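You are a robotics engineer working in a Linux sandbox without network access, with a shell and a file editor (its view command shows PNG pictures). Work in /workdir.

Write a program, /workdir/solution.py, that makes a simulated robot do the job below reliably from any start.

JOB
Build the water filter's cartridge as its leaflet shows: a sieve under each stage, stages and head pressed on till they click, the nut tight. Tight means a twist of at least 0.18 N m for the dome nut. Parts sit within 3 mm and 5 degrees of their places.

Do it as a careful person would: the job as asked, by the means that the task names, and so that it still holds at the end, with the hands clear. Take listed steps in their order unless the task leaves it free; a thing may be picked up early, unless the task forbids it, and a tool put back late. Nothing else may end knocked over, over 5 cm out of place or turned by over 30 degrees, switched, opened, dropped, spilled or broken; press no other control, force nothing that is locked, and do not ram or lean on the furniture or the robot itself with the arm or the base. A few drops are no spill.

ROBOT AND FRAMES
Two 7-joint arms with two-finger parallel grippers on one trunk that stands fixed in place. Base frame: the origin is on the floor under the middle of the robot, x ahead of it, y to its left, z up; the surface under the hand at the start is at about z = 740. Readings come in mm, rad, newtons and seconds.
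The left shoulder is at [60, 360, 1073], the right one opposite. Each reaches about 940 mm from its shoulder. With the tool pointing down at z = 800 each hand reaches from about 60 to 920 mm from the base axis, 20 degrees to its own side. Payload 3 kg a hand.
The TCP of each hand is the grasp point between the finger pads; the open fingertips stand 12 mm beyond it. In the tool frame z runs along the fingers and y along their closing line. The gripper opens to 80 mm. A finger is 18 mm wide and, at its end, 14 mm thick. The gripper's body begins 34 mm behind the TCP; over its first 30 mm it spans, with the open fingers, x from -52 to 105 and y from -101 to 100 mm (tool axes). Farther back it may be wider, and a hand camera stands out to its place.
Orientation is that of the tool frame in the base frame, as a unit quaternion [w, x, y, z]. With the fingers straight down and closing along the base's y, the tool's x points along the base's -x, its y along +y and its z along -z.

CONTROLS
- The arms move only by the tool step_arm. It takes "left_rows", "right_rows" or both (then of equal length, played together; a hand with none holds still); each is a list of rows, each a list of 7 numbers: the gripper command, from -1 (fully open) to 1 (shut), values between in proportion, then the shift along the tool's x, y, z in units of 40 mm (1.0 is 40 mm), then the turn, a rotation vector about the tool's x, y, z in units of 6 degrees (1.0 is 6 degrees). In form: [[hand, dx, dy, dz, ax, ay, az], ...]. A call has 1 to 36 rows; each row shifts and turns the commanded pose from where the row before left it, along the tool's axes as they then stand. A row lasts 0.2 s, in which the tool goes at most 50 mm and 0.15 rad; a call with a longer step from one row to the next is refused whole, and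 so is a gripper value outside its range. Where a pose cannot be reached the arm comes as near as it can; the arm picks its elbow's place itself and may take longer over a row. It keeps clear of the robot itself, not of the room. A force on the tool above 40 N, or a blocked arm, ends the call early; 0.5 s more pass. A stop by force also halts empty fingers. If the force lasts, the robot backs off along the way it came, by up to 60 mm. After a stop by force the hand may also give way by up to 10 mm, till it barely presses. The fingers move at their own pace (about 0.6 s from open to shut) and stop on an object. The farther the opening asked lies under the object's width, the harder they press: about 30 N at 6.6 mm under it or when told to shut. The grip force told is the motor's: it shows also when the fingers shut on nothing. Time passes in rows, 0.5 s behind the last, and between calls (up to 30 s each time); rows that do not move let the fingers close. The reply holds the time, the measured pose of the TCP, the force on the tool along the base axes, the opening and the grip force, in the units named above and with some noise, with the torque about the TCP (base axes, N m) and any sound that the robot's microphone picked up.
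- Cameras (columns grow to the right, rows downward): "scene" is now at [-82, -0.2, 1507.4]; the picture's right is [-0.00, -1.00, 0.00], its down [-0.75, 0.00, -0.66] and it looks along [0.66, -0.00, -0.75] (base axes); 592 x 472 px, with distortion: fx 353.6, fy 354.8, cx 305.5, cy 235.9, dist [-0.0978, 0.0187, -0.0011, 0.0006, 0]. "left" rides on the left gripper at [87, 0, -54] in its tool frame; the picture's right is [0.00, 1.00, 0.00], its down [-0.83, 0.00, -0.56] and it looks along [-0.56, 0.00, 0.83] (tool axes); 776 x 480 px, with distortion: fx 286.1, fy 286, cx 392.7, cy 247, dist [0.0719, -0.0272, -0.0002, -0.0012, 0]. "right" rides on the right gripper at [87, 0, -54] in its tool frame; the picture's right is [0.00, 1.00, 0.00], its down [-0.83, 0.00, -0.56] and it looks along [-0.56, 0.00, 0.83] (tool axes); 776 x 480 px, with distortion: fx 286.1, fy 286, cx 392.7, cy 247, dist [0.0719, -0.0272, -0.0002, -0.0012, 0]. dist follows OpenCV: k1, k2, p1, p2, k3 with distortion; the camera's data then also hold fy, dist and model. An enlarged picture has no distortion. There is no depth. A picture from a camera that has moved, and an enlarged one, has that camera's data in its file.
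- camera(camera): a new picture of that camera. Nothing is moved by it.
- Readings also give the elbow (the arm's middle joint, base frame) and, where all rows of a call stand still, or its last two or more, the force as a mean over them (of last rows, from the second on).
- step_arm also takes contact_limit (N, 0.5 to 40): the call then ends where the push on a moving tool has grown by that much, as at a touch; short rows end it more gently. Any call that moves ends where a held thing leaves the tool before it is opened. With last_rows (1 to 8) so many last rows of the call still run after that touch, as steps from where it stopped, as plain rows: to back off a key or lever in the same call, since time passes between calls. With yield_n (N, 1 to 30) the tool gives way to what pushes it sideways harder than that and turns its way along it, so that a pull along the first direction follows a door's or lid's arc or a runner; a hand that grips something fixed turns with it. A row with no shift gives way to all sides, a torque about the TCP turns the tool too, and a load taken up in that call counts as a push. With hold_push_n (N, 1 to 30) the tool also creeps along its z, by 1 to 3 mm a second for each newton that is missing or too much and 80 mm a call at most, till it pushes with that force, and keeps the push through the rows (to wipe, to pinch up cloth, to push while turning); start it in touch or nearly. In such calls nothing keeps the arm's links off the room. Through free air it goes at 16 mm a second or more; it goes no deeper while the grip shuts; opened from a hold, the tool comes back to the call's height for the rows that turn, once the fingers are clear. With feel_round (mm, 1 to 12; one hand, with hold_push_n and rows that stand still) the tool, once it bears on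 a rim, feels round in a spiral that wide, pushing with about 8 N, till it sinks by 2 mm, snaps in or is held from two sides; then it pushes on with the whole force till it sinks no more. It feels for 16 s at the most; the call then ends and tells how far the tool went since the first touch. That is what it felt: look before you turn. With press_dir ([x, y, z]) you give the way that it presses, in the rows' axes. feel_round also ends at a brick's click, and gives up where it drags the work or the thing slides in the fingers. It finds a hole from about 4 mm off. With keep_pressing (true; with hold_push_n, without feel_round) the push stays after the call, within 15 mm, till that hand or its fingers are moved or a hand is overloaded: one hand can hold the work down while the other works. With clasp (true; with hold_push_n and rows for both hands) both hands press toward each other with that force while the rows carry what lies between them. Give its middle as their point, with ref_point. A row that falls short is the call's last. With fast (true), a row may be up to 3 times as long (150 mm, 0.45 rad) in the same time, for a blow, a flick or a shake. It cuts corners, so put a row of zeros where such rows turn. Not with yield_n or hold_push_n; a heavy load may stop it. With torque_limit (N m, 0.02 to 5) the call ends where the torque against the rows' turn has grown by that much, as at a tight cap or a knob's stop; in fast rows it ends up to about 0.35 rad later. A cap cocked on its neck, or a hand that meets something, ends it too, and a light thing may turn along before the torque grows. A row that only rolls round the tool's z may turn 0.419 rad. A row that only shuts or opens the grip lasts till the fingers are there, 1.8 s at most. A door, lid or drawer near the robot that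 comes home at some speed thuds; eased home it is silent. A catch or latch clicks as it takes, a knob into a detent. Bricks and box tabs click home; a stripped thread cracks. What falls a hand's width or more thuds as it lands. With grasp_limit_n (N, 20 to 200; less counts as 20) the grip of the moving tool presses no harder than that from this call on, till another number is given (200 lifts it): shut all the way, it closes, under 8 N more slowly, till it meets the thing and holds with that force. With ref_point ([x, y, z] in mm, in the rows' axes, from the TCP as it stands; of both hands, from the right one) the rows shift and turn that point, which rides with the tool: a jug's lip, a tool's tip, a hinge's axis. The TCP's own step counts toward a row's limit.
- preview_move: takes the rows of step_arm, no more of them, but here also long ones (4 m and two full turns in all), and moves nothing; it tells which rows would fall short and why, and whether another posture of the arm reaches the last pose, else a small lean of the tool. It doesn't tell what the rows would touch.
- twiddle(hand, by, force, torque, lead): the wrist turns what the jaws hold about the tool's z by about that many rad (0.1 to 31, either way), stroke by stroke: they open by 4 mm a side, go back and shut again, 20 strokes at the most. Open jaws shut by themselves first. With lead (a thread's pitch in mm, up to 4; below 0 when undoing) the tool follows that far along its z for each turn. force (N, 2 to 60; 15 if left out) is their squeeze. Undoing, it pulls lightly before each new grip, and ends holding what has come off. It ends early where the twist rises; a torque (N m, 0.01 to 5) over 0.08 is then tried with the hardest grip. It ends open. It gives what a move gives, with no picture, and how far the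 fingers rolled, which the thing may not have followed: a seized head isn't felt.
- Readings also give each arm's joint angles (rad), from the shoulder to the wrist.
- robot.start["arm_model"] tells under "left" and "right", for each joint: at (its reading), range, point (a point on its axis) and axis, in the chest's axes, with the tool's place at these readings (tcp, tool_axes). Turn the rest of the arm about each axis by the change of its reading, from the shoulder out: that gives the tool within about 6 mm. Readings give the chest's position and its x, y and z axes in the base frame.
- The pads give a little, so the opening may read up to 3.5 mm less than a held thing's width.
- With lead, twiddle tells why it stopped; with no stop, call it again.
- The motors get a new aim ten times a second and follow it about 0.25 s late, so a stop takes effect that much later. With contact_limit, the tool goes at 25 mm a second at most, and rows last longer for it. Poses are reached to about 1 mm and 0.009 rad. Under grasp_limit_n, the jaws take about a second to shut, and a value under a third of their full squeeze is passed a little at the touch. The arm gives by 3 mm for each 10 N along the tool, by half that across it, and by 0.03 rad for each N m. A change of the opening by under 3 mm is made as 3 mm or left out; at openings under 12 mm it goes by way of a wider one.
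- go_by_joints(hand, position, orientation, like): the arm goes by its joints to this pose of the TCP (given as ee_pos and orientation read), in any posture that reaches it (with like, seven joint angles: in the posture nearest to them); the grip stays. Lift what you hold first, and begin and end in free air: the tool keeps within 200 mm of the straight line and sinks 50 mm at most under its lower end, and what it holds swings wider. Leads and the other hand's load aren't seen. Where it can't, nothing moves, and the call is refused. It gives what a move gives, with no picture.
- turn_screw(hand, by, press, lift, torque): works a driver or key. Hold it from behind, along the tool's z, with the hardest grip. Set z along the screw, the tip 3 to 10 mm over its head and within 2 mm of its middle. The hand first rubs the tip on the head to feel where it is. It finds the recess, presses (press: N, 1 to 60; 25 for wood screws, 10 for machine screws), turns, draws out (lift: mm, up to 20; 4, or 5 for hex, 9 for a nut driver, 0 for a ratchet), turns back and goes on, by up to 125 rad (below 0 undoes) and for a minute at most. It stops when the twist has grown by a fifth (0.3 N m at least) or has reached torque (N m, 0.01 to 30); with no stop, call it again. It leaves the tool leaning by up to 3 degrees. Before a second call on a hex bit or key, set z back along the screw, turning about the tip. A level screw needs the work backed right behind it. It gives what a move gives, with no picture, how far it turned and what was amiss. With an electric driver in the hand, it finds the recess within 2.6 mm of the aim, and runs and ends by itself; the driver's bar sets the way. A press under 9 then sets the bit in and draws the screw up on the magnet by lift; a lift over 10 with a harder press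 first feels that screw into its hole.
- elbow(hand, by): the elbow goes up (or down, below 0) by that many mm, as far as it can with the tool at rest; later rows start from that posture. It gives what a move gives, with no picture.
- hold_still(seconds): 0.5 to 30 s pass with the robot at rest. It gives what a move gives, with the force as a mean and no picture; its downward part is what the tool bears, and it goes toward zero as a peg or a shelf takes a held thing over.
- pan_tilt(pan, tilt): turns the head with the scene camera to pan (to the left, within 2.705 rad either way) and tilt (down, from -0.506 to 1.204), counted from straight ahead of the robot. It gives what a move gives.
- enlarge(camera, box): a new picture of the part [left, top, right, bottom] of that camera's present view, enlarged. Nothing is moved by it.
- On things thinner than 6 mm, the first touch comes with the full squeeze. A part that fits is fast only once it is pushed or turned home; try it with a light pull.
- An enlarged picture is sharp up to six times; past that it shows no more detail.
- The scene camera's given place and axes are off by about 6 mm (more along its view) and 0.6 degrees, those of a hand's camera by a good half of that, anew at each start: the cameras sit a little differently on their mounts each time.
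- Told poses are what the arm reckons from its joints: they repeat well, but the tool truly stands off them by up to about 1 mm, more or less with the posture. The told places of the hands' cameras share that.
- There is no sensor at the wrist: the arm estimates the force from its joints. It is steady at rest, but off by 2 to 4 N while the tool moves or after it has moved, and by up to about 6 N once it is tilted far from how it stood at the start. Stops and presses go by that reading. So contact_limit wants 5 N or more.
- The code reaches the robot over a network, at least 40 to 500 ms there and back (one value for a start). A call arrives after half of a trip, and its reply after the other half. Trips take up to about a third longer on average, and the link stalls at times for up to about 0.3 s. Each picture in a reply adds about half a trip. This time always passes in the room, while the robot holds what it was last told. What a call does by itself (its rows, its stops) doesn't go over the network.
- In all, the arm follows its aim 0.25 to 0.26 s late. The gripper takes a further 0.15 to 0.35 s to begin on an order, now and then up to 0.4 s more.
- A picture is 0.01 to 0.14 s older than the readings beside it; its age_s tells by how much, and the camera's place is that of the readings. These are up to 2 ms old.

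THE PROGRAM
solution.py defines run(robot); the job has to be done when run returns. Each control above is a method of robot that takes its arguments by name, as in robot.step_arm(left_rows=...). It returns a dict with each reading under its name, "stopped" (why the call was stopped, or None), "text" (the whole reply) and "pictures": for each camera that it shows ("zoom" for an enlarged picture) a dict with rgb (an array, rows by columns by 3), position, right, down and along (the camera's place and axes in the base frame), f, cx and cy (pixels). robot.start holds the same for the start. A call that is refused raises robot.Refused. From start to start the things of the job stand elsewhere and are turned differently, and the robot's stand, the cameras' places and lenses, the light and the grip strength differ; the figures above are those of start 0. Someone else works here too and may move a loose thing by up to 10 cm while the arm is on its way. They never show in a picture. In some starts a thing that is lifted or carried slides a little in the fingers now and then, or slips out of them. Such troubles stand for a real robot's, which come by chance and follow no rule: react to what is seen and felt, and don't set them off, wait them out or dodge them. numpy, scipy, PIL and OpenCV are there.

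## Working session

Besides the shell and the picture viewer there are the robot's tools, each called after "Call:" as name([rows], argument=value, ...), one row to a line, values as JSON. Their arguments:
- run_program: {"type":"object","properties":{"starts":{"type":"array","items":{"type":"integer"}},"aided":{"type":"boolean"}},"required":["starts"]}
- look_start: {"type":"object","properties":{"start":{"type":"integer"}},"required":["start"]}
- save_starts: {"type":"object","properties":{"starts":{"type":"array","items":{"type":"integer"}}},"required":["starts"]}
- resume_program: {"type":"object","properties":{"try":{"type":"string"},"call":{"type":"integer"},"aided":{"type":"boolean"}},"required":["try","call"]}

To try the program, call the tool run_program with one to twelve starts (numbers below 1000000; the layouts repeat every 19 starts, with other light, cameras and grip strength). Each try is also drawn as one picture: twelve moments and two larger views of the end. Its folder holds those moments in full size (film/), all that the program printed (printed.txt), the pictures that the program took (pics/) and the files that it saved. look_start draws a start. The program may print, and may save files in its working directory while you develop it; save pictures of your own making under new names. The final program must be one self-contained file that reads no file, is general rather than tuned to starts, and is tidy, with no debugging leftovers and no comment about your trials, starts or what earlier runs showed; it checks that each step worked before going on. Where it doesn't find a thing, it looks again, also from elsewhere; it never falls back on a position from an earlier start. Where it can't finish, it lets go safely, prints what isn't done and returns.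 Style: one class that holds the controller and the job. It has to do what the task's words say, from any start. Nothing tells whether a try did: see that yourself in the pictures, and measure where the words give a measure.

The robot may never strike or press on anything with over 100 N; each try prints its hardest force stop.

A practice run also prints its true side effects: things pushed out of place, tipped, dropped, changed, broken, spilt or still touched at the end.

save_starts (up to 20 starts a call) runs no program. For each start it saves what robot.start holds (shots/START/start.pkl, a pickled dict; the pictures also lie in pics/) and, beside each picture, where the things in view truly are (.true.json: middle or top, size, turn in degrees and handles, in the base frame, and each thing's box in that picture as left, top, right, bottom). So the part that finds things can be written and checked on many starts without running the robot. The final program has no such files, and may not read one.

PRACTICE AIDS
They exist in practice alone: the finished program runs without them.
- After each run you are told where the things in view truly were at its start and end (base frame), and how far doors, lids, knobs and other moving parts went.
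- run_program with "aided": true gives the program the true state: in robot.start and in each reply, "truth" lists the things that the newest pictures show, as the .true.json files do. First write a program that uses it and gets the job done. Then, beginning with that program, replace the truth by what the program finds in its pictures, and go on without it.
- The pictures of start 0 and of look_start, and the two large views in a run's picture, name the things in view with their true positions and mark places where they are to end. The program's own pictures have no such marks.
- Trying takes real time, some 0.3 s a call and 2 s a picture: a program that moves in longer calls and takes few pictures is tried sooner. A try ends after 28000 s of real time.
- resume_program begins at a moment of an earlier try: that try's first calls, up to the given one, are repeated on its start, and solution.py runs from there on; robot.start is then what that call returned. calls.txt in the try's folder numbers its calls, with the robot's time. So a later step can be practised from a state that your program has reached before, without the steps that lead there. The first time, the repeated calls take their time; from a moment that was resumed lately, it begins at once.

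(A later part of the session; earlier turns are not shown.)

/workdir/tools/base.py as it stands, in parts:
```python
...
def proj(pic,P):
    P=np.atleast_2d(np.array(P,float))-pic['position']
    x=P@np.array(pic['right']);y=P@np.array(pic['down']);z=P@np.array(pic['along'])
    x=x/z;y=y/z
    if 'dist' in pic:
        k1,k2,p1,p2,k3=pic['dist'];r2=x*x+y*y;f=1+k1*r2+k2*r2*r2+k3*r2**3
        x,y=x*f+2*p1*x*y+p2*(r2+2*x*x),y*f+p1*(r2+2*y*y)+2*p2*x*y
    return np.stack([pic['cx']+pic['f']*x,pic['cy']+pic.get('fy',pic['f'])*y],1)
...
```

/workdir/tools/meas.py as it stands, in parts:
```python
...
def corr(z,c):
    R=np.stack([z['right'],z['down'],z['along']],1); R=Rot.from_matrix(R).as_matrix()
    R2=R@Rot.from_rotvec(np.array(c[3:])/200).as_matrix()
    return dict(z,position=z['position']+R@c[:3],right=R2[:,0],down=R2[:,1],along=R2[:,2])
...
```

```bash
cd /workdir; python3 - <<'E'
import pickle,numpy as np
from PIL import Image
o=pickle.load(open('runs/006_start6/shots.pkl','rb'))
print([x[0] for x in o])
def sq(z,n=380):
    im=Image.fromarray(z['rgb']); w,h=im.size
    return im.crop(((w-h)//2,0,(w+h)//2,h)).resize((n,n),Image.LANCZOS)
M=Image.new('RGB',(380*5,380*2))
for k,(n,h,p,z) in enumerate(o[7:]):
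    M.paste(sq(z).rotate(180),((k%5)*380,(k//5)*380))
M.save('view/a.png')
E
```

```text
['cage', 'cage', 'cage', 'cage', 'cage', 'cage', 'cage', 'stage held', 'stage side', 'stage below', 'head held', 'head side', 'head below', 'dome held', 'dome side', 'dome below']
```

View /workdir/view/a.png

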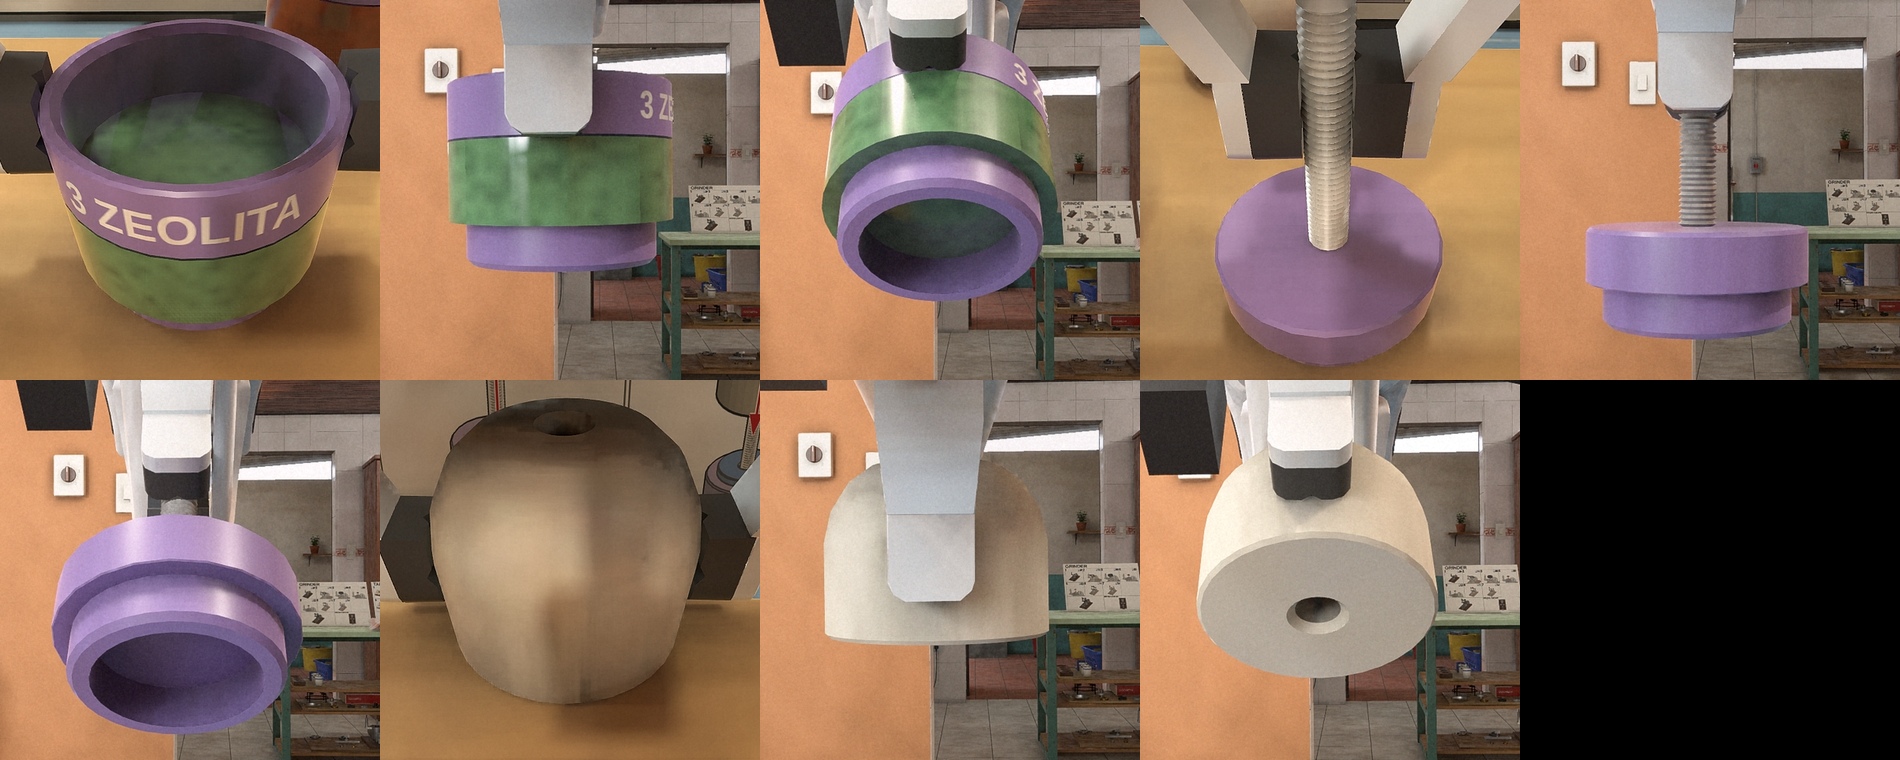

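```bash
cd /workdir; cat > tools/geo.py <<'E'
import pickle,numpy as np,cv2,sys
sys.path.insert(0,'tools')
from meas import *
def unit(v): return v/np.linalg.norm(v,axis=-1,keepdims=True)
def raster(poly):
    m=np.zeros((1000,800),np.uint8); cv2.fillPoly(m,[np.round(np.array(poly)*10+[50,50]).astype(np.int32)],1)
    m[:,:54]|=m[:,54:55]*(np.min(np.array(poly)[:,0])<.1)
    return cv2.erode(m,np.ones((5,5),np.uint8))>0
def visible(poly,P,c):
    m=raster(poly); d=unit(c-P); t=np.r_[np.arange(.6,6,.4),np.arange(6,100,1.)]
    Q=P[:,None]+t[None,:,None]*d[:,None]
    r=np.clip(np.hypot(Q[...,0],Q[...,1])*10+50,0,799).astype(int); z=np.clip(Q[...,2]*10+50,0,999).astype(int)
    return ~m[z,r].any(1)
def ring_pts(poly,i,c,n=64):
    r,z=poly[i]; a=np.arange(n)*2*np.pi/n+.02
    P=np.stack([r*np.cos(a),r*np.sin(a),np.full(n,z)],1);T=np.stack([-np.sin(a),np.cos(a),0*a],1)
    k=visible(poly,P,c); return P[k],T[k]
def find(z,P,T,sig,span=3):
    N=unit(np.cross(P-z['position'],T)); t=np.arange(-span,span+.01,.05)
    S=P[:,None,None]+t[None,:,None,None]*N[:,None,None]+np.linspace(-.6,.6,5)[None,None,:,None]*T[:,None,None]
    uv=proj(z,S.reshape(-1,3)).reshape(len(P),-1,2).astype(np.float32)
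    I=cv2.remap(z['rgb'].astype(np.float32),uv[...,0],uv[...,1],cv2.INTER_LINEAR,borderMode=cv2.BORDER_REPLICATE).reshape(len(P),len(t),5,3).mean(2)
    from scipy.ndimage import gaussian_filter1d as gf
    G=np.linalg.norm(gf(I,2,axis=1,order=1),axis=2)*5
    pk=(G>=np.roll(G,1,1))&(G>=np.roll(G,-1,1))
    W=pk*G/(G+10)*np.exp(-t**2/2/sig**2); j=W.argmax(1)
    N2=unit(np.cross(P+t[j,None]*N-z['position'],T))
    return N2,W.max(1),G,t,N
def fit(views,poly,rings,C,cam,free_cam,free,sigs=(2,1.5,1,1,.7,.5,.3,.3,.2,.2),R=np.eye(3)):
    """free: list of (vertex,coord)"""
    poly=np.array(poly,float);C=np.array(C,float);cam=np.array(cam,float)
    for sig in sigs:
        obs=[]
        for z in views:
            zc=corr(z,cam);Rc=np.stack([zc['right'],zc['down'],zc['along']],1)
            for i in rings:
                P,T=ring_pts(poly,i,R.T@(zc['position']-C))
                if len(P)<2: continue
                N,w,*_=find(zc,P@R.T+C,T@R.T,sig,max(1,2.5*sig)); obs.append((z,i,unit(P[:,:2]),N@Rc,w))
        def unpack(x):
            p=poly.copy()
            if sig<.8:
                for k,(i,j) in enumerate(free): p[i,j]+=x[9+k]
            return C+x[:3],cam+x[3:9]*free_cam,p
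        def res(x):
            C2,cam2,p=unpack(x);out=[]
            for z,i,e,N,w in obs:
                zc=corr(z,cam2);Rc=np.stack([zc['right'],zc['down'],zc['along']],1)
                P=np.c_[e*p[i,0],np.full(len(e),p[i,1])]@R.T+C2
                out.append(np.sum((P-zc['position'])@Rc*N,1)*np.sqrt(w))
            return np.r_[np.concatenate(out),x*.02]
        s=least_squares(res,np.zeros(9+len(free)),loss='cauchy',f_scale=sig/3,max_nfev=8)
        C,cam,poly=unpack(s.x)
    print('rms',np.median(abs(s.fun)).round(3),'C',C.round(2),'cam',cam.round(2)); 
    print({i:poly[i].round(2).tolist() for i in rings})
    return poly,C,cam
def draw(z,poly,rings,C,cam,R=np.eye(3),n=480):
    zc=corr(z,cam);im=z['rgb'].copy();h,w=im.shape[:2]
    for i in rings:
        P,T=ring_pts(np.array(poly),i,R.T@(zc['position']-C))
        if len(P):
            for u,v in proj(zc,P@R.T+C): cv2.circle(im,(int(u*16),int(v*16)),14,(0,255,0),-1,cv2.LINE_AA,4)
    return cv2.resize(im[:,(w-h)//2:(w+h)//2],(n,n))[::-1,::-1]
E
cat > tools/g1.py <<'E'
from geo import *
o5=pickle.load(open('runs/005_start6/shots.pkl','rb'));o6=pickle.load(open('runs/006_start6/shots.pkl','rb'))
V=[x[3] for x in o6[:7]]+[x[3] for x in o5[:3]]
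cage=[(0,0),(62,0),(62,43),(29,50),(29,64.4),(28.4,65),(26,65),(25,64),(25,50),(0,50)]
C=[635,-38,752]
cam=np.zeros(6)
p,C,cam=fit(V,cage,[4,7],C,cam,1,[],sigs=(5,5,4,3,3,2,2,1.5,1,1))
p,C,cam=fit(V,cage,[2,3,4,5,6,7,8],C,cam,1,[(i,j) for i in [2,3,4,5,6,7,8] for j in(0,1) if (i,j)!=(5,1)],sigs=(1,.7,.7,.5,.4,.3,.2,.2))
pickle.dump(cam,open('view/cam.pkl','wb'))
cv2.imwrite('view/a.png',np.hstack([draw(V[k],p,[2,3,4,5,6,7,8],C,cam) for k in(0,1,5,6)])[...,::-1])
E
time python3 tools/g1.py
```

```text
rms 0.133 C [634.96 -37.78 751.63] cam [ 0.43  1.13  1.02 -0.71  0.85  2.09]
{4: [29.0, 64.4], 7: [25.0, 64.0]}
rms 0.052 C [634.98 -37.8  751.88] cam [ 0.72  0.99  1.52 -0.79  0.61  1.54]
{2: [61.85, 43.98], 3: [28.91, 50.23], 4: [28.95, 64.33], 5: [28.34, 65.0], 6: [26.61, 64.99], 7: [25.09, 63.44], 8: [25.07, 49.99]}
real	0m12.635s
user	0m16.654s
sys	0m0.721s
```

View /workdir/view/a.png

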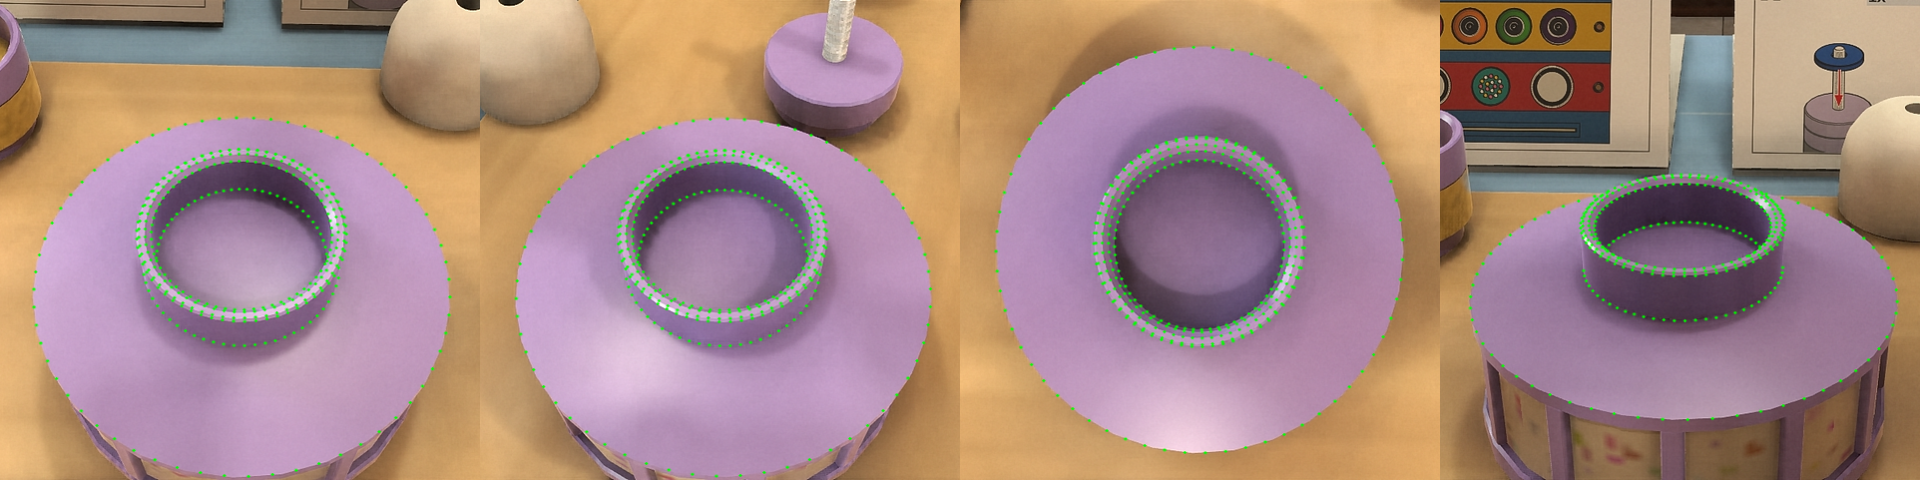

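```bash
cd /workdir; cat > tools/g2.py <<'E'
from geo import *
o5=pickle.load(open('runs/005_start6/shots.pkl','rb'));o6=pickle.load(open('runs/006_start6/shots.pkl','rb'))
cam=pickle.load(open('view/cam.pkl','rb'))
ims=[]
def go(V,poly,first,rings,anchor,C,cam,fc=0,show=(0,2)):
    p,C,cam=fit(V,poly,first,C,cam,fc,[],sigs=(3,3,2,2,1.5,1,1))
    p,C,cam=fit(V,poly,rings,C,cam,fc,[(i,j) for i in rings for j in(0,1) if (i,j)!=(anchor,1)],sigs=(1,.7,.7,.5,.4,.3,.2,.2))
    for k in show: ims.append(draw(V[k],p,rings,C,cam,n=380))
    return C,cam
V=lambda k:[x[3] for x in o5[k:k+3]]
stage=[(0,10),(20.5,10),(20.5,0),(23.5,0),(24.5,1),(24.5,10),(29,10),(29,31),(29,45.4),(28.4,46),(26.6,46),(25.1,44.5),(25.1,31),(0,31)]
go(V(6),stage,[8,11],[4,6,7,8,9,10,11,12],9,[645,-260,752],cam)
head=[(0,10),(20.5,10),(20.5,0),(23.5,0),(24.5,1),(24.5,10),(29,10),(29,25),(28,26),(5,26),(5,82),(4,83),(0,83)]
go(V(3),head,[6,7,11],[4,6,7,8,9,10,11],11,[631,-163,752],cam)
seal=[(5.7,0),(21,0),(21,4.5),(20.5,5),(6.7,5),(5.7,4)]
go(V(9),seal,[2,5],[0,1,2,3,4,5],4,[545,-170,760],cam)
nut=[(5.3,0),(10,0),(10,8.5),(9.5,9),(5.3,9)]
Cn,_=go(V(12),nut,[2,4],[0,1,2,3,4],4,[491,-306,752],cam)
sv=[(0,0),(24,0),(24,2.5),(23.5,3),(6,3),(6,12),(5,13),(0,13)]
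go(V(18),sv,[2,5],[1,2,4,5,6],6,[507,143,752],cam*0,1)
cv2.imwrite('view/a.png',np.vstack([np.hstack(ims[:5]),np.hstack(ims[5:])])[...,::-1])
E
time python3 tools/g2.py
```

```text
rms 0.097 C [ 644.81 -259.26  751.29] cam [ 0.72  0.99  1.52 -0.79  0.61  1.54]
{8: [29.0, 45.4], 11: [25.1, 44.5]}
rms 0.049 C [ 644.89 -259.3   750.91] cam [ 0.72  0.99  1.52 -0.79  0.61  1.54]
{4: [24.26, 1.46], 6: [29.07, 11.18], 7: [29.12, 31.58], 8: [29.06, 45.71], 9: [29.02, 46.0], 10: [26.7, 46.29], 11: [25.18, 44.77], 12: [25.18, 31.27]}
rms 0.186 C [ 629.98 -162.64  751.67] cam [ 0.72  0.99  1.52 -0.79  0.61  1.54]
{6: [29.0, 10.0], 7: [29.0, 25.0], 11: [4.0, 83.0]}
rms 0.058 C [ 629.91 -162.74  751.94] cam [ 0.72  0.99  1.52 -0.79  0.61  1.54]
{4: [24.16, 1.05], 6: [28.57, 10.22], 7: [28.82, 24.09], 8: [27.85, 25.21], 9: [4.91, 25.9], 10: [4.99, 81.24], 11: [3.95, 83.0]}
rms 0.136 C [ 545.06 -169.2   759.86] cam [ 0.72  0.99  1.52 -0.79  0.61  1.54]
{2: [21.0, 4.5], 5: [5.7, 4.0]}
rms 0.053 C [ 545.   -169.21  760.  ] cam [ 0.72  0.99  1.52 -0.79  0.61  1.54]
{0: [5.56, 0.83], 1: [20.65, 0.13], 2: [20.95, 4.61], 3: [20.95, 4.61], 4: [6.56, 5.0], 5: [5.53, 4.12]}
rms 0.099 C [ 491.03 -305.33  752.72] cam [ 0.72  0.99  1.52 -0.79  0.61  1.54]
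{2: [10.0, 8.5], 4: [5.3, 9.0]}
rms 0.046 C [ 490.96 -305.28  753.03] cam [ 0.72  0.99  1.52 -0.79  0.61  1.54]
{0: [5.31, 0.04], 1: [9.84, -0.83], 2: [9.89, 8.46], 3: [9.88, 8.47], 4: [5.32, 9.0]}
rms 0.217 C [514.6  139.8  755.27] cam [ 0.65 16.24 -5.54  8.25 -4.29 -5.75]
{2: [24.0, 2.5], 5: [6.0, 12.0]}
rms 0.054 C [510.61 139.35 752.7 ] cam [-0.25 10.78  3.05  7.28 -4.12 -3.53]
{1: [21.84, -0.43], 2: [22.92, 3.47], 4: [5.79, 4.25], 5: [5.73, 12.44], 6: [4.85, 13.0]}
real	0m13.137s
user	0m20.077s
sys	0m0.250s
```

View /workdir/view/a.png

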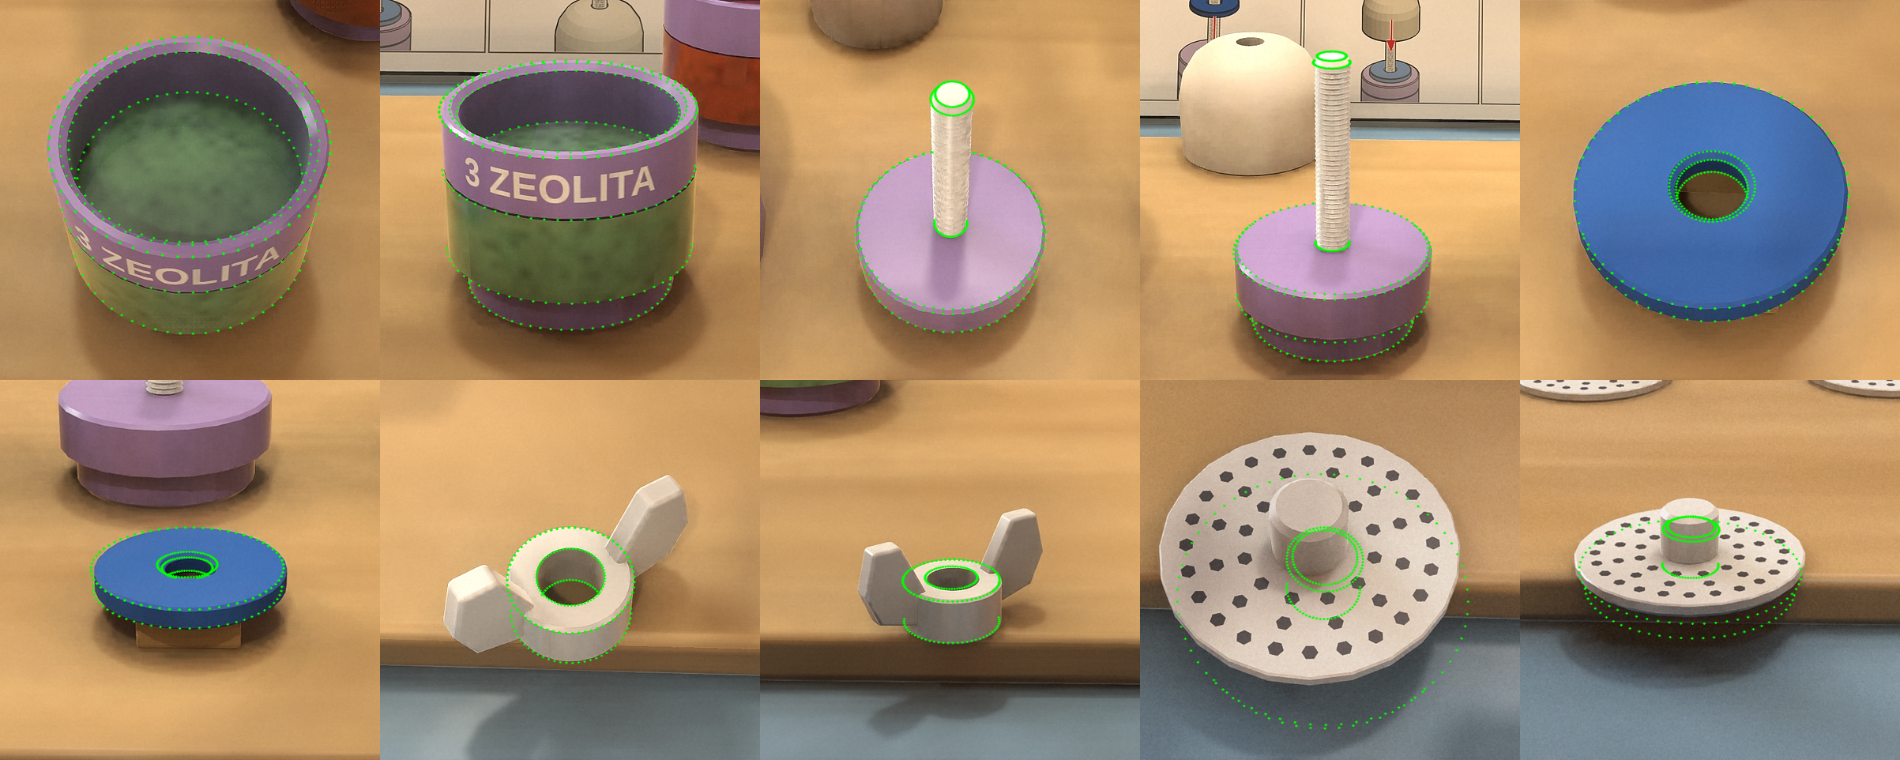

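```bash
cd /workdir; cat > tools/g3.py <<'E'
from geo import *
o5=pickle.load(open('runs/005_start6/shots.pkl','rb'));o6=pickle.load(open('runs/006_start6/shots.pkl','rb'))
cam=pickle.load(open('view/cam.pkl','rb'))
V=lambda k:[x[3] for x in o5[k:k+3]]
sv=[(0,0),(24,0),(24,2.5),(23.5,3),(6,3),(6,12),(5,13),(0,13)]
for z in V(18):
    # single views: init from the bright disc
    best=None
    for dx in(-6,-3,0):
      for dy in (-3,0,3):
        import io,contextlib
        with contextlib.redirect_stdout(io.StringIO()):
            p,C,_=fit([z],sv,[2,5],[507+dx,143+dy,755],cam*0,0,[],sigs=(3,2,1.5,1,.5))
        P,T=ring_pts(p,2,z['position']-C);w=find(z,P+C,T,.5)[1].mean()
        if best is None or w>best[0]: best=(w,C)
    print(best)
    fit([z],sv,[1,2,4,5,6],best[1],cam*0,0,[(1,1),(4,1),(5,0),(5,1),(6,1),(6,0)],sigs=(.7,.7,.5,.4,.3,.2,.2))
def plane(z,O,ex,ez,x0,x1,z0,z1,s):
    X,Z=np.meshgrid(np.arange(x0,x1,1/s),np.arange(z1,z0,-1/s))
    uv=proj(z,(O+X[...,None]*ex+Z[...,None]*ez).reshape(-1,3)).reshape(*X.shape,2).astype(np.float32)
    im=cv2.remap(z['rgb'],uv[...,0],uv[...,1],cv2.INTER_CUBIC).copy()
    for x in range(x0,x1,5): cv2.line(im,(int((x-x0)*s),0),(int((x-x0)*s),9999),(0,255,0),1); cv2.putText(im,str(x),(int((x-x0)*s),12),0,.45,(255,0,0),1)
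    for zz in range(z0,z1,5): cv2.line(im,(0,int((z1-zz)*s)),(9999,int((z1-zz)*s)),(0,255,0),1); cv2.putText(im,str(zz),(0,int((z1-zz)*s)),0,.45,(255,0,0),1)
    return im
a=np.radians(121);ex=np.array([np.cos(a),np.sin(a),0]);ey=np.array([-np.sin(a),np.cos(a),0]);Z=np.array([0,0,1.])
O=np.array([490.96,-305.28,752.03])
i1=plane(corr(V(12)[2],cam),O+2*ey,ex,Z,-25,25,-5,25,16)
i2=plane(corr(V(12)[1],cam),O+21*Z,ex,ey,-25,25,-15,15,16)
z=o6[14][3]
i3=plane(z,np.array([480,-60,978.]),np.array([1.,0,0]),Z,-35,35,-5,55,16)
cv2.imwrite('view/a.png',np.hstack([np.vstack([i1,i2]),i3])[...,::-1]); print(z['position'])
E
time python3 tools/g3.py
```

```text
(np.float64(0.8343802414321351), array([510.62725664, 144.9655481 , 756.2532945 ]))
rms 0.006 C [511.58 144.99 755.27] cam [0. 0. 0. 0. 0. 0.]
{1: [24.0, 0.75], 2: [24.0, 2.5], 4: [6.0, 2.28], 5: [6.09, 11.86], 6: [5.03, 12.85]}
(np.float64(0.37063523273490184), array([507.01744011, 142.35118711, 758.36559847]))
rms 0.043 C [506.74 142.42 759.76] cam [0. 0. 0. 0. 0. 0.]
{1: [24.0, -1.02], 2: [24.0, 2.5], 4: [6.0, 13.84], 5: [6.04, 14.79], 6: [4.92, 10.12]}
(np.float64(0.7168975040134768), array([509.9729817 , 145.63968295, 754.966338  ]))
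rms 0.045 C [512.02 145.7  753.87] cam [0. 0. 0. 0. 0. 0.]
{1: [24.0, 0.4], 2: [24.0, 2.5], 4: [6.0, 2.9], 5: [6.07, 11.83], 6: [6.12, 13.81]}
[479.1 140.5 999.3]
real	0m5.640s
user	0m5.552s
sys	0m0.350s
```

View /workdir/view/a.png

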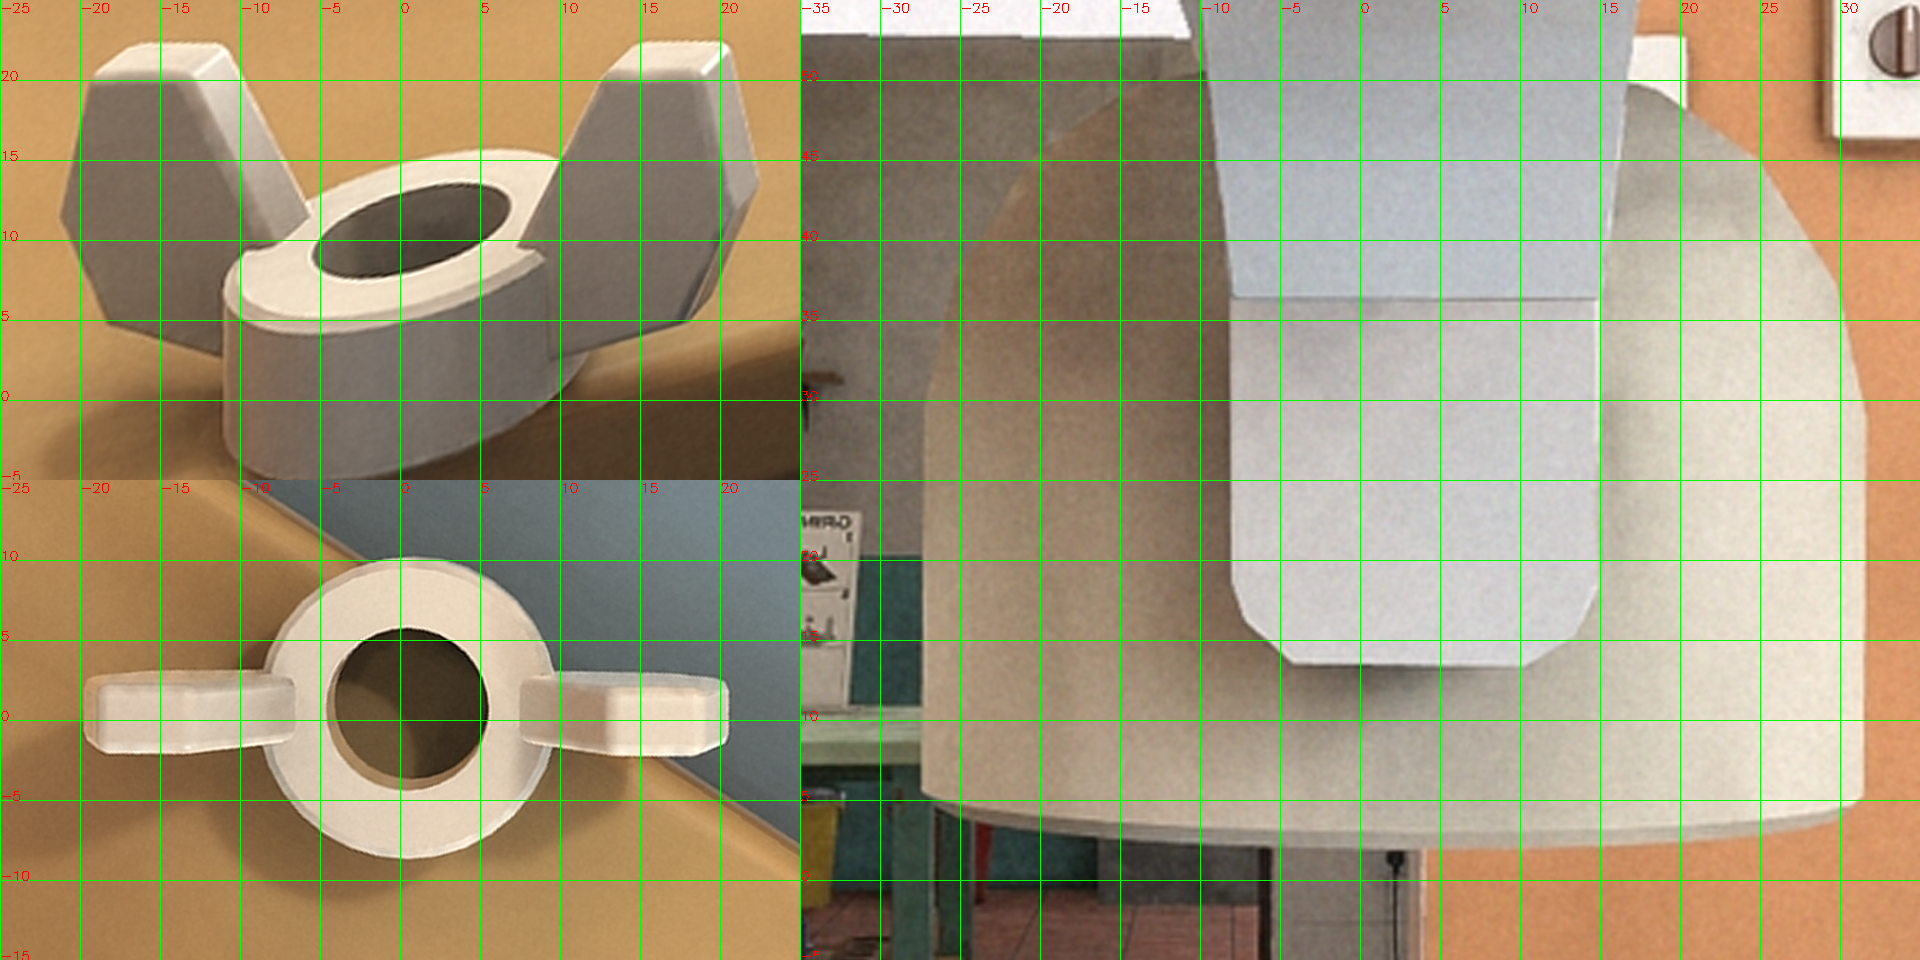

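```bash
cd /workdir; mkdir -p src; cat > src/a_shapes.py <<'E'
"""Builds the water filter's cartridge on its stone cage, step by step as the leaflet shows.

Lengths are in mm. A pose is a 4 x 4 matrix in the base frame. A part's own frame has
its origin in the middle of its foot and z along its axis, toward its top.
"""
from functools import lru_cache
from types import SimpleNamespace as Record

import cv2
import numpy as np
from scipy.ndimage import gaussian_filter1d
from scipy.spatial.transform import Rotation

X, Y, Z = np.eye(3)
HANDS = ("left", "right")

# The stages from the bottom up (leaflet steps 3, 5, 7 and 9), with the colours of their fillings.
STAGES = {"clay stage": "red", "sand stage": "yellow", "zeolite stage": "green", "carbon stage": "black"}


def spigot():
    return [(0, 10, "purple"), (20.5, 10, "purple"), (20.5, 0, "purple"), (23.5, 0, "purple"),
            (24.5, 1, "purple")]


def socket(floor, colour):
    return [(29, floor + 14.4, "purple"), (28.4, floor + 15, "purple"), (26.6, floor + 15, "purple"),
            (25.1, floor + 13.5, "purple"), (25.1, floor, colour), (0, floor, None)]


# Half sections of the parts: radius, height, and the colour of the face that begins there.
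SECTIONS = {
    "cage": [(0, 0, None), (61.9, 0, None), (61.9, 44, "purple"), (29, 50, "purple")] + socket(50, "purple"),
    "sieve": [(0, 0, "white"), (23.9, 0, "white"), (23.9, 2, "white"), (6, 2, "white"), (6, 11.5, "white"),
              (5, 12.5, "white"), (0, 12.5, None)],
    "head": spigot() + [(24.5, 10, "purple"), (28.9, 10, "purple"), (28.9, 24, "purple"), (27.9, 25, "purple"),
                        (5, 25, "white"), (5, 81.8, "white"), (3.9, 83, "white"), (0, 83, None)],
    "seal": [(6.5, 0, "blue"), (20.9, 0, "blue"), (20.9, 4.6, "blue"), (20.5, 5, "blue"), (6.5, 5, "blue"),
             (5.5, 4, "blue"), (5.5, 1, "blue")],
    "dome": [(8, 0, "white"), (28.2, 0, "white"), (29, .8, "white"), (29, 24, "white"), (27.4, 32, "white"),
             (23.2, 39.3, "white"), (16, 44, "white"), (6, 45, None), (6, 2, None)],
    "nut": [(5.3, 0, "white"), (9.9, 0, "white"), (9.9, 9.4, "white"), (9.3, 10, "white"), (5.3, 10, None)],
    **{name: [(0, 10, colour)] + spigot()[1:] + [(24.5, 10, colour), (29, 10, colour), (29, 30.5, "purple")]
       + socket(30.5, colour) for name, colour in STAGES.items()},
}
WING = np.array([(9.5, 2.7), (18.3, 4.8), (21.1, 11.5), (19.3, 20.7), (13, 20.7), (7.2, 10)])
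WING_HALF = 2.25


# ---------------------------------------------------------------- poses

def unit(v):
    return v / np.maximum(np.linalg.norm(v, axis=-1, keepdims=True), 1e-9)


def turn(axis, degrees):
    return Rotation.from_rotvec(np.radians(degrees) * np.asarray(axis, float)).as_matrix()


def pose(point=(0, 0, 0), rotation=None):
    result = np.eye(4)
    result[:3, 3] = point
    if rotation is not None:
        result[:3, :3] = rotation
    return result


def place(frame, points):
    return np.asarray(points, float) @ frame[:3, :3].T + frame[:3, 3]


def local(frame, points):
    return (np.asarray(points, float) - frame[:3, 3]) @ frame[:3, :3]


def nudged(frame, step):
    """The frame after a small shift and turn, both along its own axes."""
    return frame @ pose(step[:3], Rotation.from_rotvec(step[3:]).as_matrix())


def angle(a, b):
    return float(np.degrees(np.arccos(np.clip(unit(a) @ unit(b), -1, 1))))


def swing(a, b):
    """The shortest rotation that takes direction a to direction b."""
    axis = np.cross(a, b)
    return turn(unit(axis) if np.linalg.norm(axis) > 1e-6 else X, angle(a, b))


# ---------------------------------------------------------------- shapes

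def distance_map(polygon):
    """Signed distance to a flat polygon, on a grid of 0.2 mm that begins at (0, -10)."""
    mask = np.zeros((550, 400), np.uint8)
    corners = np.array([(-5 if r == 0 else r, z + 10) for r, z in polygon]) * 5
    cv2.fillPoly(mask, [np.round(corners * 16).astype(np.int32)], 1, shift=4)
    return (cv2.distanceTransform(1 - mask, cv2.DIST_L2, 5) - cv2.distanceTransform(mask, cv2.DIST_L2, 5)) / 5


def look_up(grid, r, z):
    r_in, z_in = np.minimum(r, 79), np.clip(z, -10, 99)
    inside = grid[(z_in * 5 + 50.5).astype(int), (r_in * 5 + .5).astype(int)]
    return inside + np.hypot(r - r_in, z - z_in)


def ring(r, z, spacing):
    """Points round a circle, and the outward direction at each."""
    count = max(int(2 * np.pi * r / spacing), 14)
    a = (np.arange(count) + .3) * 2 * np.pi / count
    out = np.stack([np.cos(a), np.sin(a), 0 * a], 1)
    return r * out + z * Z, out


def between(a, b, spacing):
    count = max(int(np.linalg.norm(b - a) / spacing + .5), 1)
    return a + np.outer((np.arange(count) + .5) / count, b - a)


@lru_cache(None)
def shape(kind):
    """A part's model: its creases (point, tangent, the normals on both sides, how well it
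    shows), coloured points on its skin, its side faces, and its distance maps."""
    corners = np.array([c[:2] for c in SECTIONS[kind]], float)
    colours = [c[2] for c in SECTIONS[kind]]
    ends = np.roll(corners, -1, 0)
    normals = unit(ends - corners)[:, ::-1] * (1, -1)
    spacing = 1.5 if kind == "nut" else 2.5
    creases, skin, skin_colours = [], [], []

    def add_crease(points, tangent, before, after, shows):
        creases.append(np.hstack([points] + [np.broadcast_to(v, points.shape) for v in (tangent, before, after)]
                                 + [np.full((len(points), 1), shows)]))

    def add_skin(points, colour):
        skin.append(points)
        skin_colours.extend([colour] * len(points))

    for i, (r, z) in enumerate(corners):
        if r > 0 and (colours[i] or colours[i - 1]):
            points, out = ring(r, z, spacing)
            before, after = (n[0] * out + n[1] * Z for n in (normals[i - 1], normals[i]))
            bend = angle(before[0], after[0])
            shows = 1 if colours[i] != colours[i - 1] else .5 if bend > 60 else .25 if bend > 40 else 0
            add_crease(points, np.cross(Z, out), before, after, shows)
        if r + ends[i, 0] > 0 and np.linalg.norm(ends[i] - corners[i]) > 1.6:
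            for r_skin, z_skin in between(corners[i], ends[i], 2 * spacing):
                add_skin(ring(r_skin, z_skin, 2 * spacing)[0], colours[i])
    if kind == "nut":
        for side in (1, -1):
            outline = np.insert(WING, 1, 0, 1) * (side, 1, 1)
            rims = side * np.cross(unit(np.diff(outline, axis=0)), Y)
            for i, rim in enumerate(rims):
                a, b = outline[i:i + 2]
                for face in (Y, -Y):
                    add_crease(between(a, b, spacing) + WING_HALF * face, unit(b - a), rim, face, .5)
                    add_skin(between(a, b, 3) * .6 + outline.mean(0) * .4 + WING_HALF * face, "white")
                add_skin(between(a, b, 3), "white")
                if i:
                    add_crease(between(a - WING_HALF * Y, a + WING_HALF * Y, spacing), Y, rims[i - 1], rim, .25)
    skin = np.vstack(skin)
    creases = np.vstack(creases)
    sides = [(a, b, n) for a, b, n, colour in zip(corners, ends, normals, colours) if colour and n[0] > .3]
    return Record(creases=creases, skin=skin, colours=np.array(skin_colours), sides=sides, spacing=spacing,
                  body=distance_map(corners), wing=distance_map(WING) if kind == "nut" else None,
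                  height=creases[:, 2].max(), middle=np.ptp(creases[:, 2]) / 2 * Z,
                  radius=np.linalg.norm(creases[:, :2], axis=1).max())


def distance(kind, points):
    """Signed distance to a part (its name) or to a box (its two corners), in its own frame."""
    if not isinstance(kind, str):
        low, high = np.asarray(kind, float)
        gap = np.maximum(low - points, points - high)
        return np.linalg.norm(np.maximum(gap, 0), axis=-1) + np.minimum(gap.max(-1), 0)
    model, (x, y, z) = shape(kind), np.moveaxis(points, -1, 0)
    result = look_up(model.body, np.hypot(x, y), z)
    if model.wing is not None:
        result = np.minimum(result, np.maximum(look_up(model.wing, abs(x), z), abs(y) - WING_HALF))
    return result


RAY = np.r_[.8:6:.8, 6:90:1.8]


def in_sight(kind, frame, points, eye, blockers):
    """Which of the part's points (own frame) the eye sees past the part itself and the blockers."""
    rays = points[:, None] + RAY[:, None] * unit(local(frame, eye) - points)[:, None]
    seen = distance(kind, rays).min(1) > -.45
    for solid, at in blockers:
        rays_there = place(np.linalg.inv(at) @ frame, rays[seen, 2::2])
        seen[seen] = distance(solid, rays_there).min(1, initial=9) > .3
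    return seen


def outline(kind, frame, eye, blockers=(), thin=1):
    """The edges of a part that show from the eye: points, tangents (own frame) and weights."""
    model, e = shape(kind), local(frame, eye)
    points, tangents, before, after, shows = np.split(model.creases[::thin], (3, 6, 9, 12), 1)
    front = [np.sum(n * (e - points), 1) > 0 for n in (before, after)]
    weights = np.where(front[0] != front[1], 1, shows[:, 0] * front[0])
    points, tangents, weights = [points], [tangents], [weights]
    for a, b, (n_r, n_z) in model.sides:
        cosine = (n_r * a[0] + n_z * (a[1] - e[2])) / (n_r * np.hypot(*e[:2]) + 1e-9)
        if abs(cosine) < 1 and np.linalg.norm(b - a) > 2:
            for bearing in np.arctan2(e[1], e[0]) + np.arccos(cosine) * np.array([1, -1]):
                plane = np.array([[np.cos(bearing), np.sin(bearing), 0], Z])
                line = between(a, b, model.spacing * thin) @ plane
                points.append(line)
                tangents.append(np.tile(unit(b - a) @ plane, (len(line), 1)))
                weights.append(np.ones(len(line)))
    points, tangents, weights = map(np.concatenate, (points, tangents, weights))
    keep = weights > 0
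    keep[keep] = in_sight(kind, frame, points[keep], eye, blockers)
    return points[keep], tangents[keep], weights[keep]
E
cat > src/b_fit.py <<'E'


# ---------------------------------------------------------------- fitting shapes to pictures

def pixels(view, points):
    x, y, depth = np.moveaxis(local(view.frame, points), -1, 0)
    depth = np.maximum(depth, 1)
    return np.stack([view.cx + view.f * x / depth, view.cy + view.f * y / depth], -1).astype(np.float32)


def sample(view, points, image=None):
    """The picture's values at a grid of points in space."""
    at = pixels(view, points)
    return cv2.remap(view.rgb if image is None else image, at[..., 0], at[..., 1], cv2.INTER_LINEAR,
                     borderMode=cv2.BORDER_REPLICATE)


def in_picture(view, points, margin=3):
    at = pixels(view, points)
    return np.all((at > margin) & (at < np.array(view.rgb.shape[1::-1]) - margin), -1)


def match_edges(view, kind, frame, reach):
    """Seeks each edge of the part across its line, about reach mm far. Gives the edge points, the
    directions sought in, the offsets found, the edges' weights and how good each find is (0 to 1)."""
    eye = view.frame[:3, 3]
    points, tangents, weights = outline(kind, frame, eye, view.blockers)
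    points, tangents = place(frame, points), tangents @ frame[:3, :3].T
    keep = in_picture(view, points) & (weights >= (.5 if reach > 1.2 else 0))
    points, tangents, weights = points[keep], tangents[keep], weights[keep]
    across = unit(np.cross(points - eye, tangents))
    if not len(points):
        return points, across, weights, weights, weights
    pixel = np.linalg.norm(frame[:3, 3] - eye) / view.f
    step = max(reach / 10, .06)
    offsets = np.arange(-30, 31) * step
    strip = points[:, None] + offsets[:, None] * across[:, None]
    along = shape(kind).spacing * np.array([-.4, -.2, 0, .2, .4])
    profile = np.mean([sample(view, strip + a * tangents[:, None]) for a in along], 0)
    blur = max(1.2 * step, .7 * pixel)
    slope = np.linalg.norm(gaussian_filter1d(profile, blur / step, axis=1, order=1), axis=2)
    slope *= np.hypot(blur, pixel) / step * 2.5
    peaks = np.pad((slope[:, 1:-1] >= slope[:, :-2]) & (slope[:, 1:-1] > slope[:, 2:]), ((0, 0), (1, 1)))
    merit = peaks * slope ** 2 / (slope ** 2 + .5 ** 2) * np.exp(-.5 * (offsets / reach) ** 2)
    rows, best = np.arange(len(points)), np.clip(merit.argmax(1), 1, len(offsets) - 2)
    low, mid, high = (slope[rows, best + k] for k in (-1, 0, 1))
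    found = offsets[best] + step * np.clip(.5 * (high - low) / np.maximum(2 * mid - low - high, 1e-6), -.5, .5)
    return points, across, found, weights, merit.max(1)


def solve_step(jacobian, found, weights, reach, damping):
    """A damped least-squares step that lets stray edges count little."""
    step = np.zeros(jacobian.shape[1])
    for scale in (2 * reach, reach, .5 * reach, .35 * reach):
        w = weights / (1 + ((found - jacobian @ step) / scale) ** 2)
        step = np.linalg.solve(jacobian.T @ (jacobian * w[:, None]) + np.diag(damping), jacobian.T @ (w * found))
    return step


COARSE = (3, 2.5, 2, 1.5, 1.1)
FINE = (1.1, .8, .6, .4, .3, .3)


def fit(views, kind, frame, reaches=COARSE + FINE, upright=False):
    """Refines a part's pose on one or more pictures. Gives the pose and the share of edges found."""
    middle = pose(shape(kind).middle)
    damping = np.r_[.03, .03, .03, [1e9 if upright else 30] * 2, 30 if kind == "nut" else 1e9]
    for reach in reaches:
        points, across, found, weights, merit = map(
            np.concatenate, zip(*[match_edges(view, kind, frame, reach) for view in views]))
        points, across = local(frame @ middle, points), across @ frame[:3, :3]
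        step = solve_step(np.hstack([across, np.cross(points, across)]), found, weights * merit, reach, damping)
        frame = nudged(frame @ middle, step) @ np.linalg.inv(middle)
    return frame, float(weights @ merit / (weights.sum() + 5))


def fit_mount(views, cage):
    """From pictures of the cage out of several directions: the error of the camera's told pose, the
    cage's pose, and the share of edges found."""
    error = np.eye(4)
    for reach in (5, 4, 3, 3) + COARSE + FINE:
        rows = []
        for view in views:
            view.frame = view.told @ error
            points, across, found, weights, merit = match_edges(view, "cage", cage, reach)
            at, normal = local(view.frame, points), across @ view.frame[:3, :3]
            rows.append((np.hstack([across, -normal, -np.cross(at, normal)]), found, weights, merit))
        jacobian, found, weights, merit = map(np.concatenate, zip(*rows))
        step = solve_step(jacobian, found, weights * merit, reach, [.01] * 3 + [.3] * 3 + [2e4] * 3)
        cage, error = pose(cage[:3, 3] + step[:3]), nudged(error, step[3:])
    return error, cage, float(weights @ merit / (weights.sum() + 5))


def as_view(picture, error, blockers=()):
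    """A picture without distortion, with its camera's pose put right by the mount's error. The
    values are square roots of the brightness, so that edges in shadow count like those in light."""
    axes = np.stack([picture[k] for k in ("right", "down", "along")], 1)
    told = pose(picture["position"], Rotation.from_matrix(axes).as_matrix())
    rgb, f, cx, cy = (picture[k] for k in ("rgb", "f", "cx", "cy"))
    if "dist" in picture:
        lens = np.array([[f, 0, cx], [0, picture["fy"], cy], [0, 0, 1]])
        rgb = cv2.undistort(rgb, lens, np.array(picture["dist"], float), None,
                            np.array([[f, 0, cx], [0, f, cy], [0, 0, 1]]))
    return Record(rgb=np.sqrt(rgb.astype(np.float32) + 8), told=told, frame=told @ error, f=f, cx=cx, cy=cy,
                  blockers=list(blockers))
E
cat > tools/dbg.py <<'E'
def overlay(view,kind,frame,n=380,col=(0,255,0)):
    im=np.clip(view.rgb**2-8,0,255).astype(np.uint8).copy();h,w=im.shape[:2]
    if frame is not None:
        P,T,W=outline(kind,frame,view.frame[:3,3],view.blockers)
        for (u,v),ww in zip(pixels(view,place(frame,P)),W):
            if abs(u)<5000 and abs(v)<5000: cv2.circle(im,(int(u*16),int(v*16)),int(20*ww**.5*480/n*.8),col,-1,cv2.LINE_AA,4)
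    m=min(h,w)
    return cv2.resize(im[(h-m)//2:(h+m)//2,(w-m)//2:(w+m)//2],(n,n),interpolation=cv2.INTER_AREA)[::-1,::-1].copy()
def sheet(ims,cols,path):
    while len(ims)%cols: ims.append(np.zeros_like(ims[0]))
    cv2.imwrite(path,np.vstack([np.hstack(ims[i:i+cols]) for i in range(0,len(ims),cols)])[...,::-1])
def label(im,t):
    for k,l in enumerate(t.split('\n')):
        cv2.putText(im,l,(2,13+14*k),0,.42,(0,0,0),3,cv2.LINE_AA);cv2.putText(im,l,(2,13+14*k),0,.42,(255,255,0),1,cv2.LINE_AA)
    return im
E
cat > tools/t1.py <<'E'
import pickle,time
for f in ('src/a_shapes.py','src/b_fit.py','tools/dbg.py'): exec(open(f).read())
o5=pickle.load(open('runs/005_start6/shots.pkl','rb'));o6=pickle.load(open('runs/006_start6/shots.pkl','rb'))
I=np.eye(4);t=time.time()
err,cage,q=fit_mount([as_view(x[3],I) for x in o6[:7]],pose([638,-35,752]))
print(err.round(4),cage[:3,3],q,time.time()-t)
ims=[]
for k,kind,p,yaw in[(3,'head',[631,-163,752],0),(6,'zeolite stage',[645,-260,752],0),(9,'seal',[545,-170,760],0),(12,'nut',[491,-306,752],121),(15,'dome',[760,-131,752],0)]:
    V=[as_view(x[3],err) for x in o5[k:k+3]]
    F0=pose(np.array(p)+[1.5,-1.5,1],turn(Z,yaw)@turn(X,4))
    for vs in ([V[0]],[V[1]],[V[2]],V):
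        t=time.time();F,q=fit(vs,kind,F0);print(kind,F[:3,3].round(2),round(angle(F[:3,2],Z),2),round(q,2),round(time.time()-t,2))
    ims+=[overlay(V[0],kind,F),overlay(V[2],kind,F)]
for k,kind,p in [(7,'zeolite stage',[645,-260,752]),(10,'head',[631,-163,752]),(13,'dome',[760,-131,752])]:
    v=as_view(o6[k][3],err);F,q=fit([v],kind,pose(p));print(kind,F[:3,3].round(2),round(angle(F[:3,2],Z),2),round(q,2),o6[k][2][0])
sheet(ims,5,'view/a.png')
E
python3 tools/t1.py
```

```text
[[ 1.     -0.0065  0.0031  0.7025]
 [ 0.0065  1.      0.0034  1.152 ]
 [-0.0031 -0.0034  1.      1.3275]
 [ 0.      0.      0.      1.    ]] [634.96726211 -37.81828785 751.97912802] 0.839249573624937 0.9251039028167725
head [ 636.89 -161.09  743.82] 10.1 0.37 0.06
head [ 628.75 -162.48  752.28] 3.48 0.78 0.05
head [ 632.4  -162.88  751.07] 0.93 0.77 0.06
head [ 629.13 -162.16  752.51] 2.87 0.6 0.16
zeolite stage [ 649.81 -259.63  746.1 ] 2.68 0.45 0.08
zeolite stage [ 646.39 -261.61  743.27] 0.81 0.43 0.06
zeolite stage [ 645.13 -259.76  751.66] 0.07 0.88 0.07
zeolite stage [ 645.13 -258.88  751.47] 4.38 0.44 0.21
seal [ 545.06 -168.99  760.27] 0.7 0.88 0.04
seal [ 545.   -169.23  760.5 ] 0.27 0.88 0.03
seal [ 545.95 -169.89  759.5 ] 0.92 0.84 0.03
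seal [ 544.78 -169.15  761.99] 6.64 0.63 0.09
nut [ 492.08 -305.4   751.04] 1.65 0.83 0.05
nut [ 491.21 -304.99  752.36] 2.52 0.81 0.04
nut [ 495.5  -305.82  749.6 ] 1.12 0.84 0.04
nut [ 491.01 -305.29  751.95] 0.54 0.79 0.12
dome [ 760.26 -130.69  751.36] 0.82 0.81 0.04
dome [ 760.46 -130.25  752.24] 0.77 0.85 0.03
dome [ 759.65 -130.87  751.04] 1.07 0.83 0.03
dome [ 760.28 -130.72  750.79] 0.78 0.73 0.09
zeolite stage [ 644.54 -261.7   752.7 ] 0.59 0.89 [ 646.6 -261.3  794.2]
head [ 630.54 -162.22  751.76] 0.21 0.85 [ 630.6 -162.2  818. ]
dome [ 759.34 -129.74  751.39] 0.91 0.85 [ 760.3 -130.   774.2]
```

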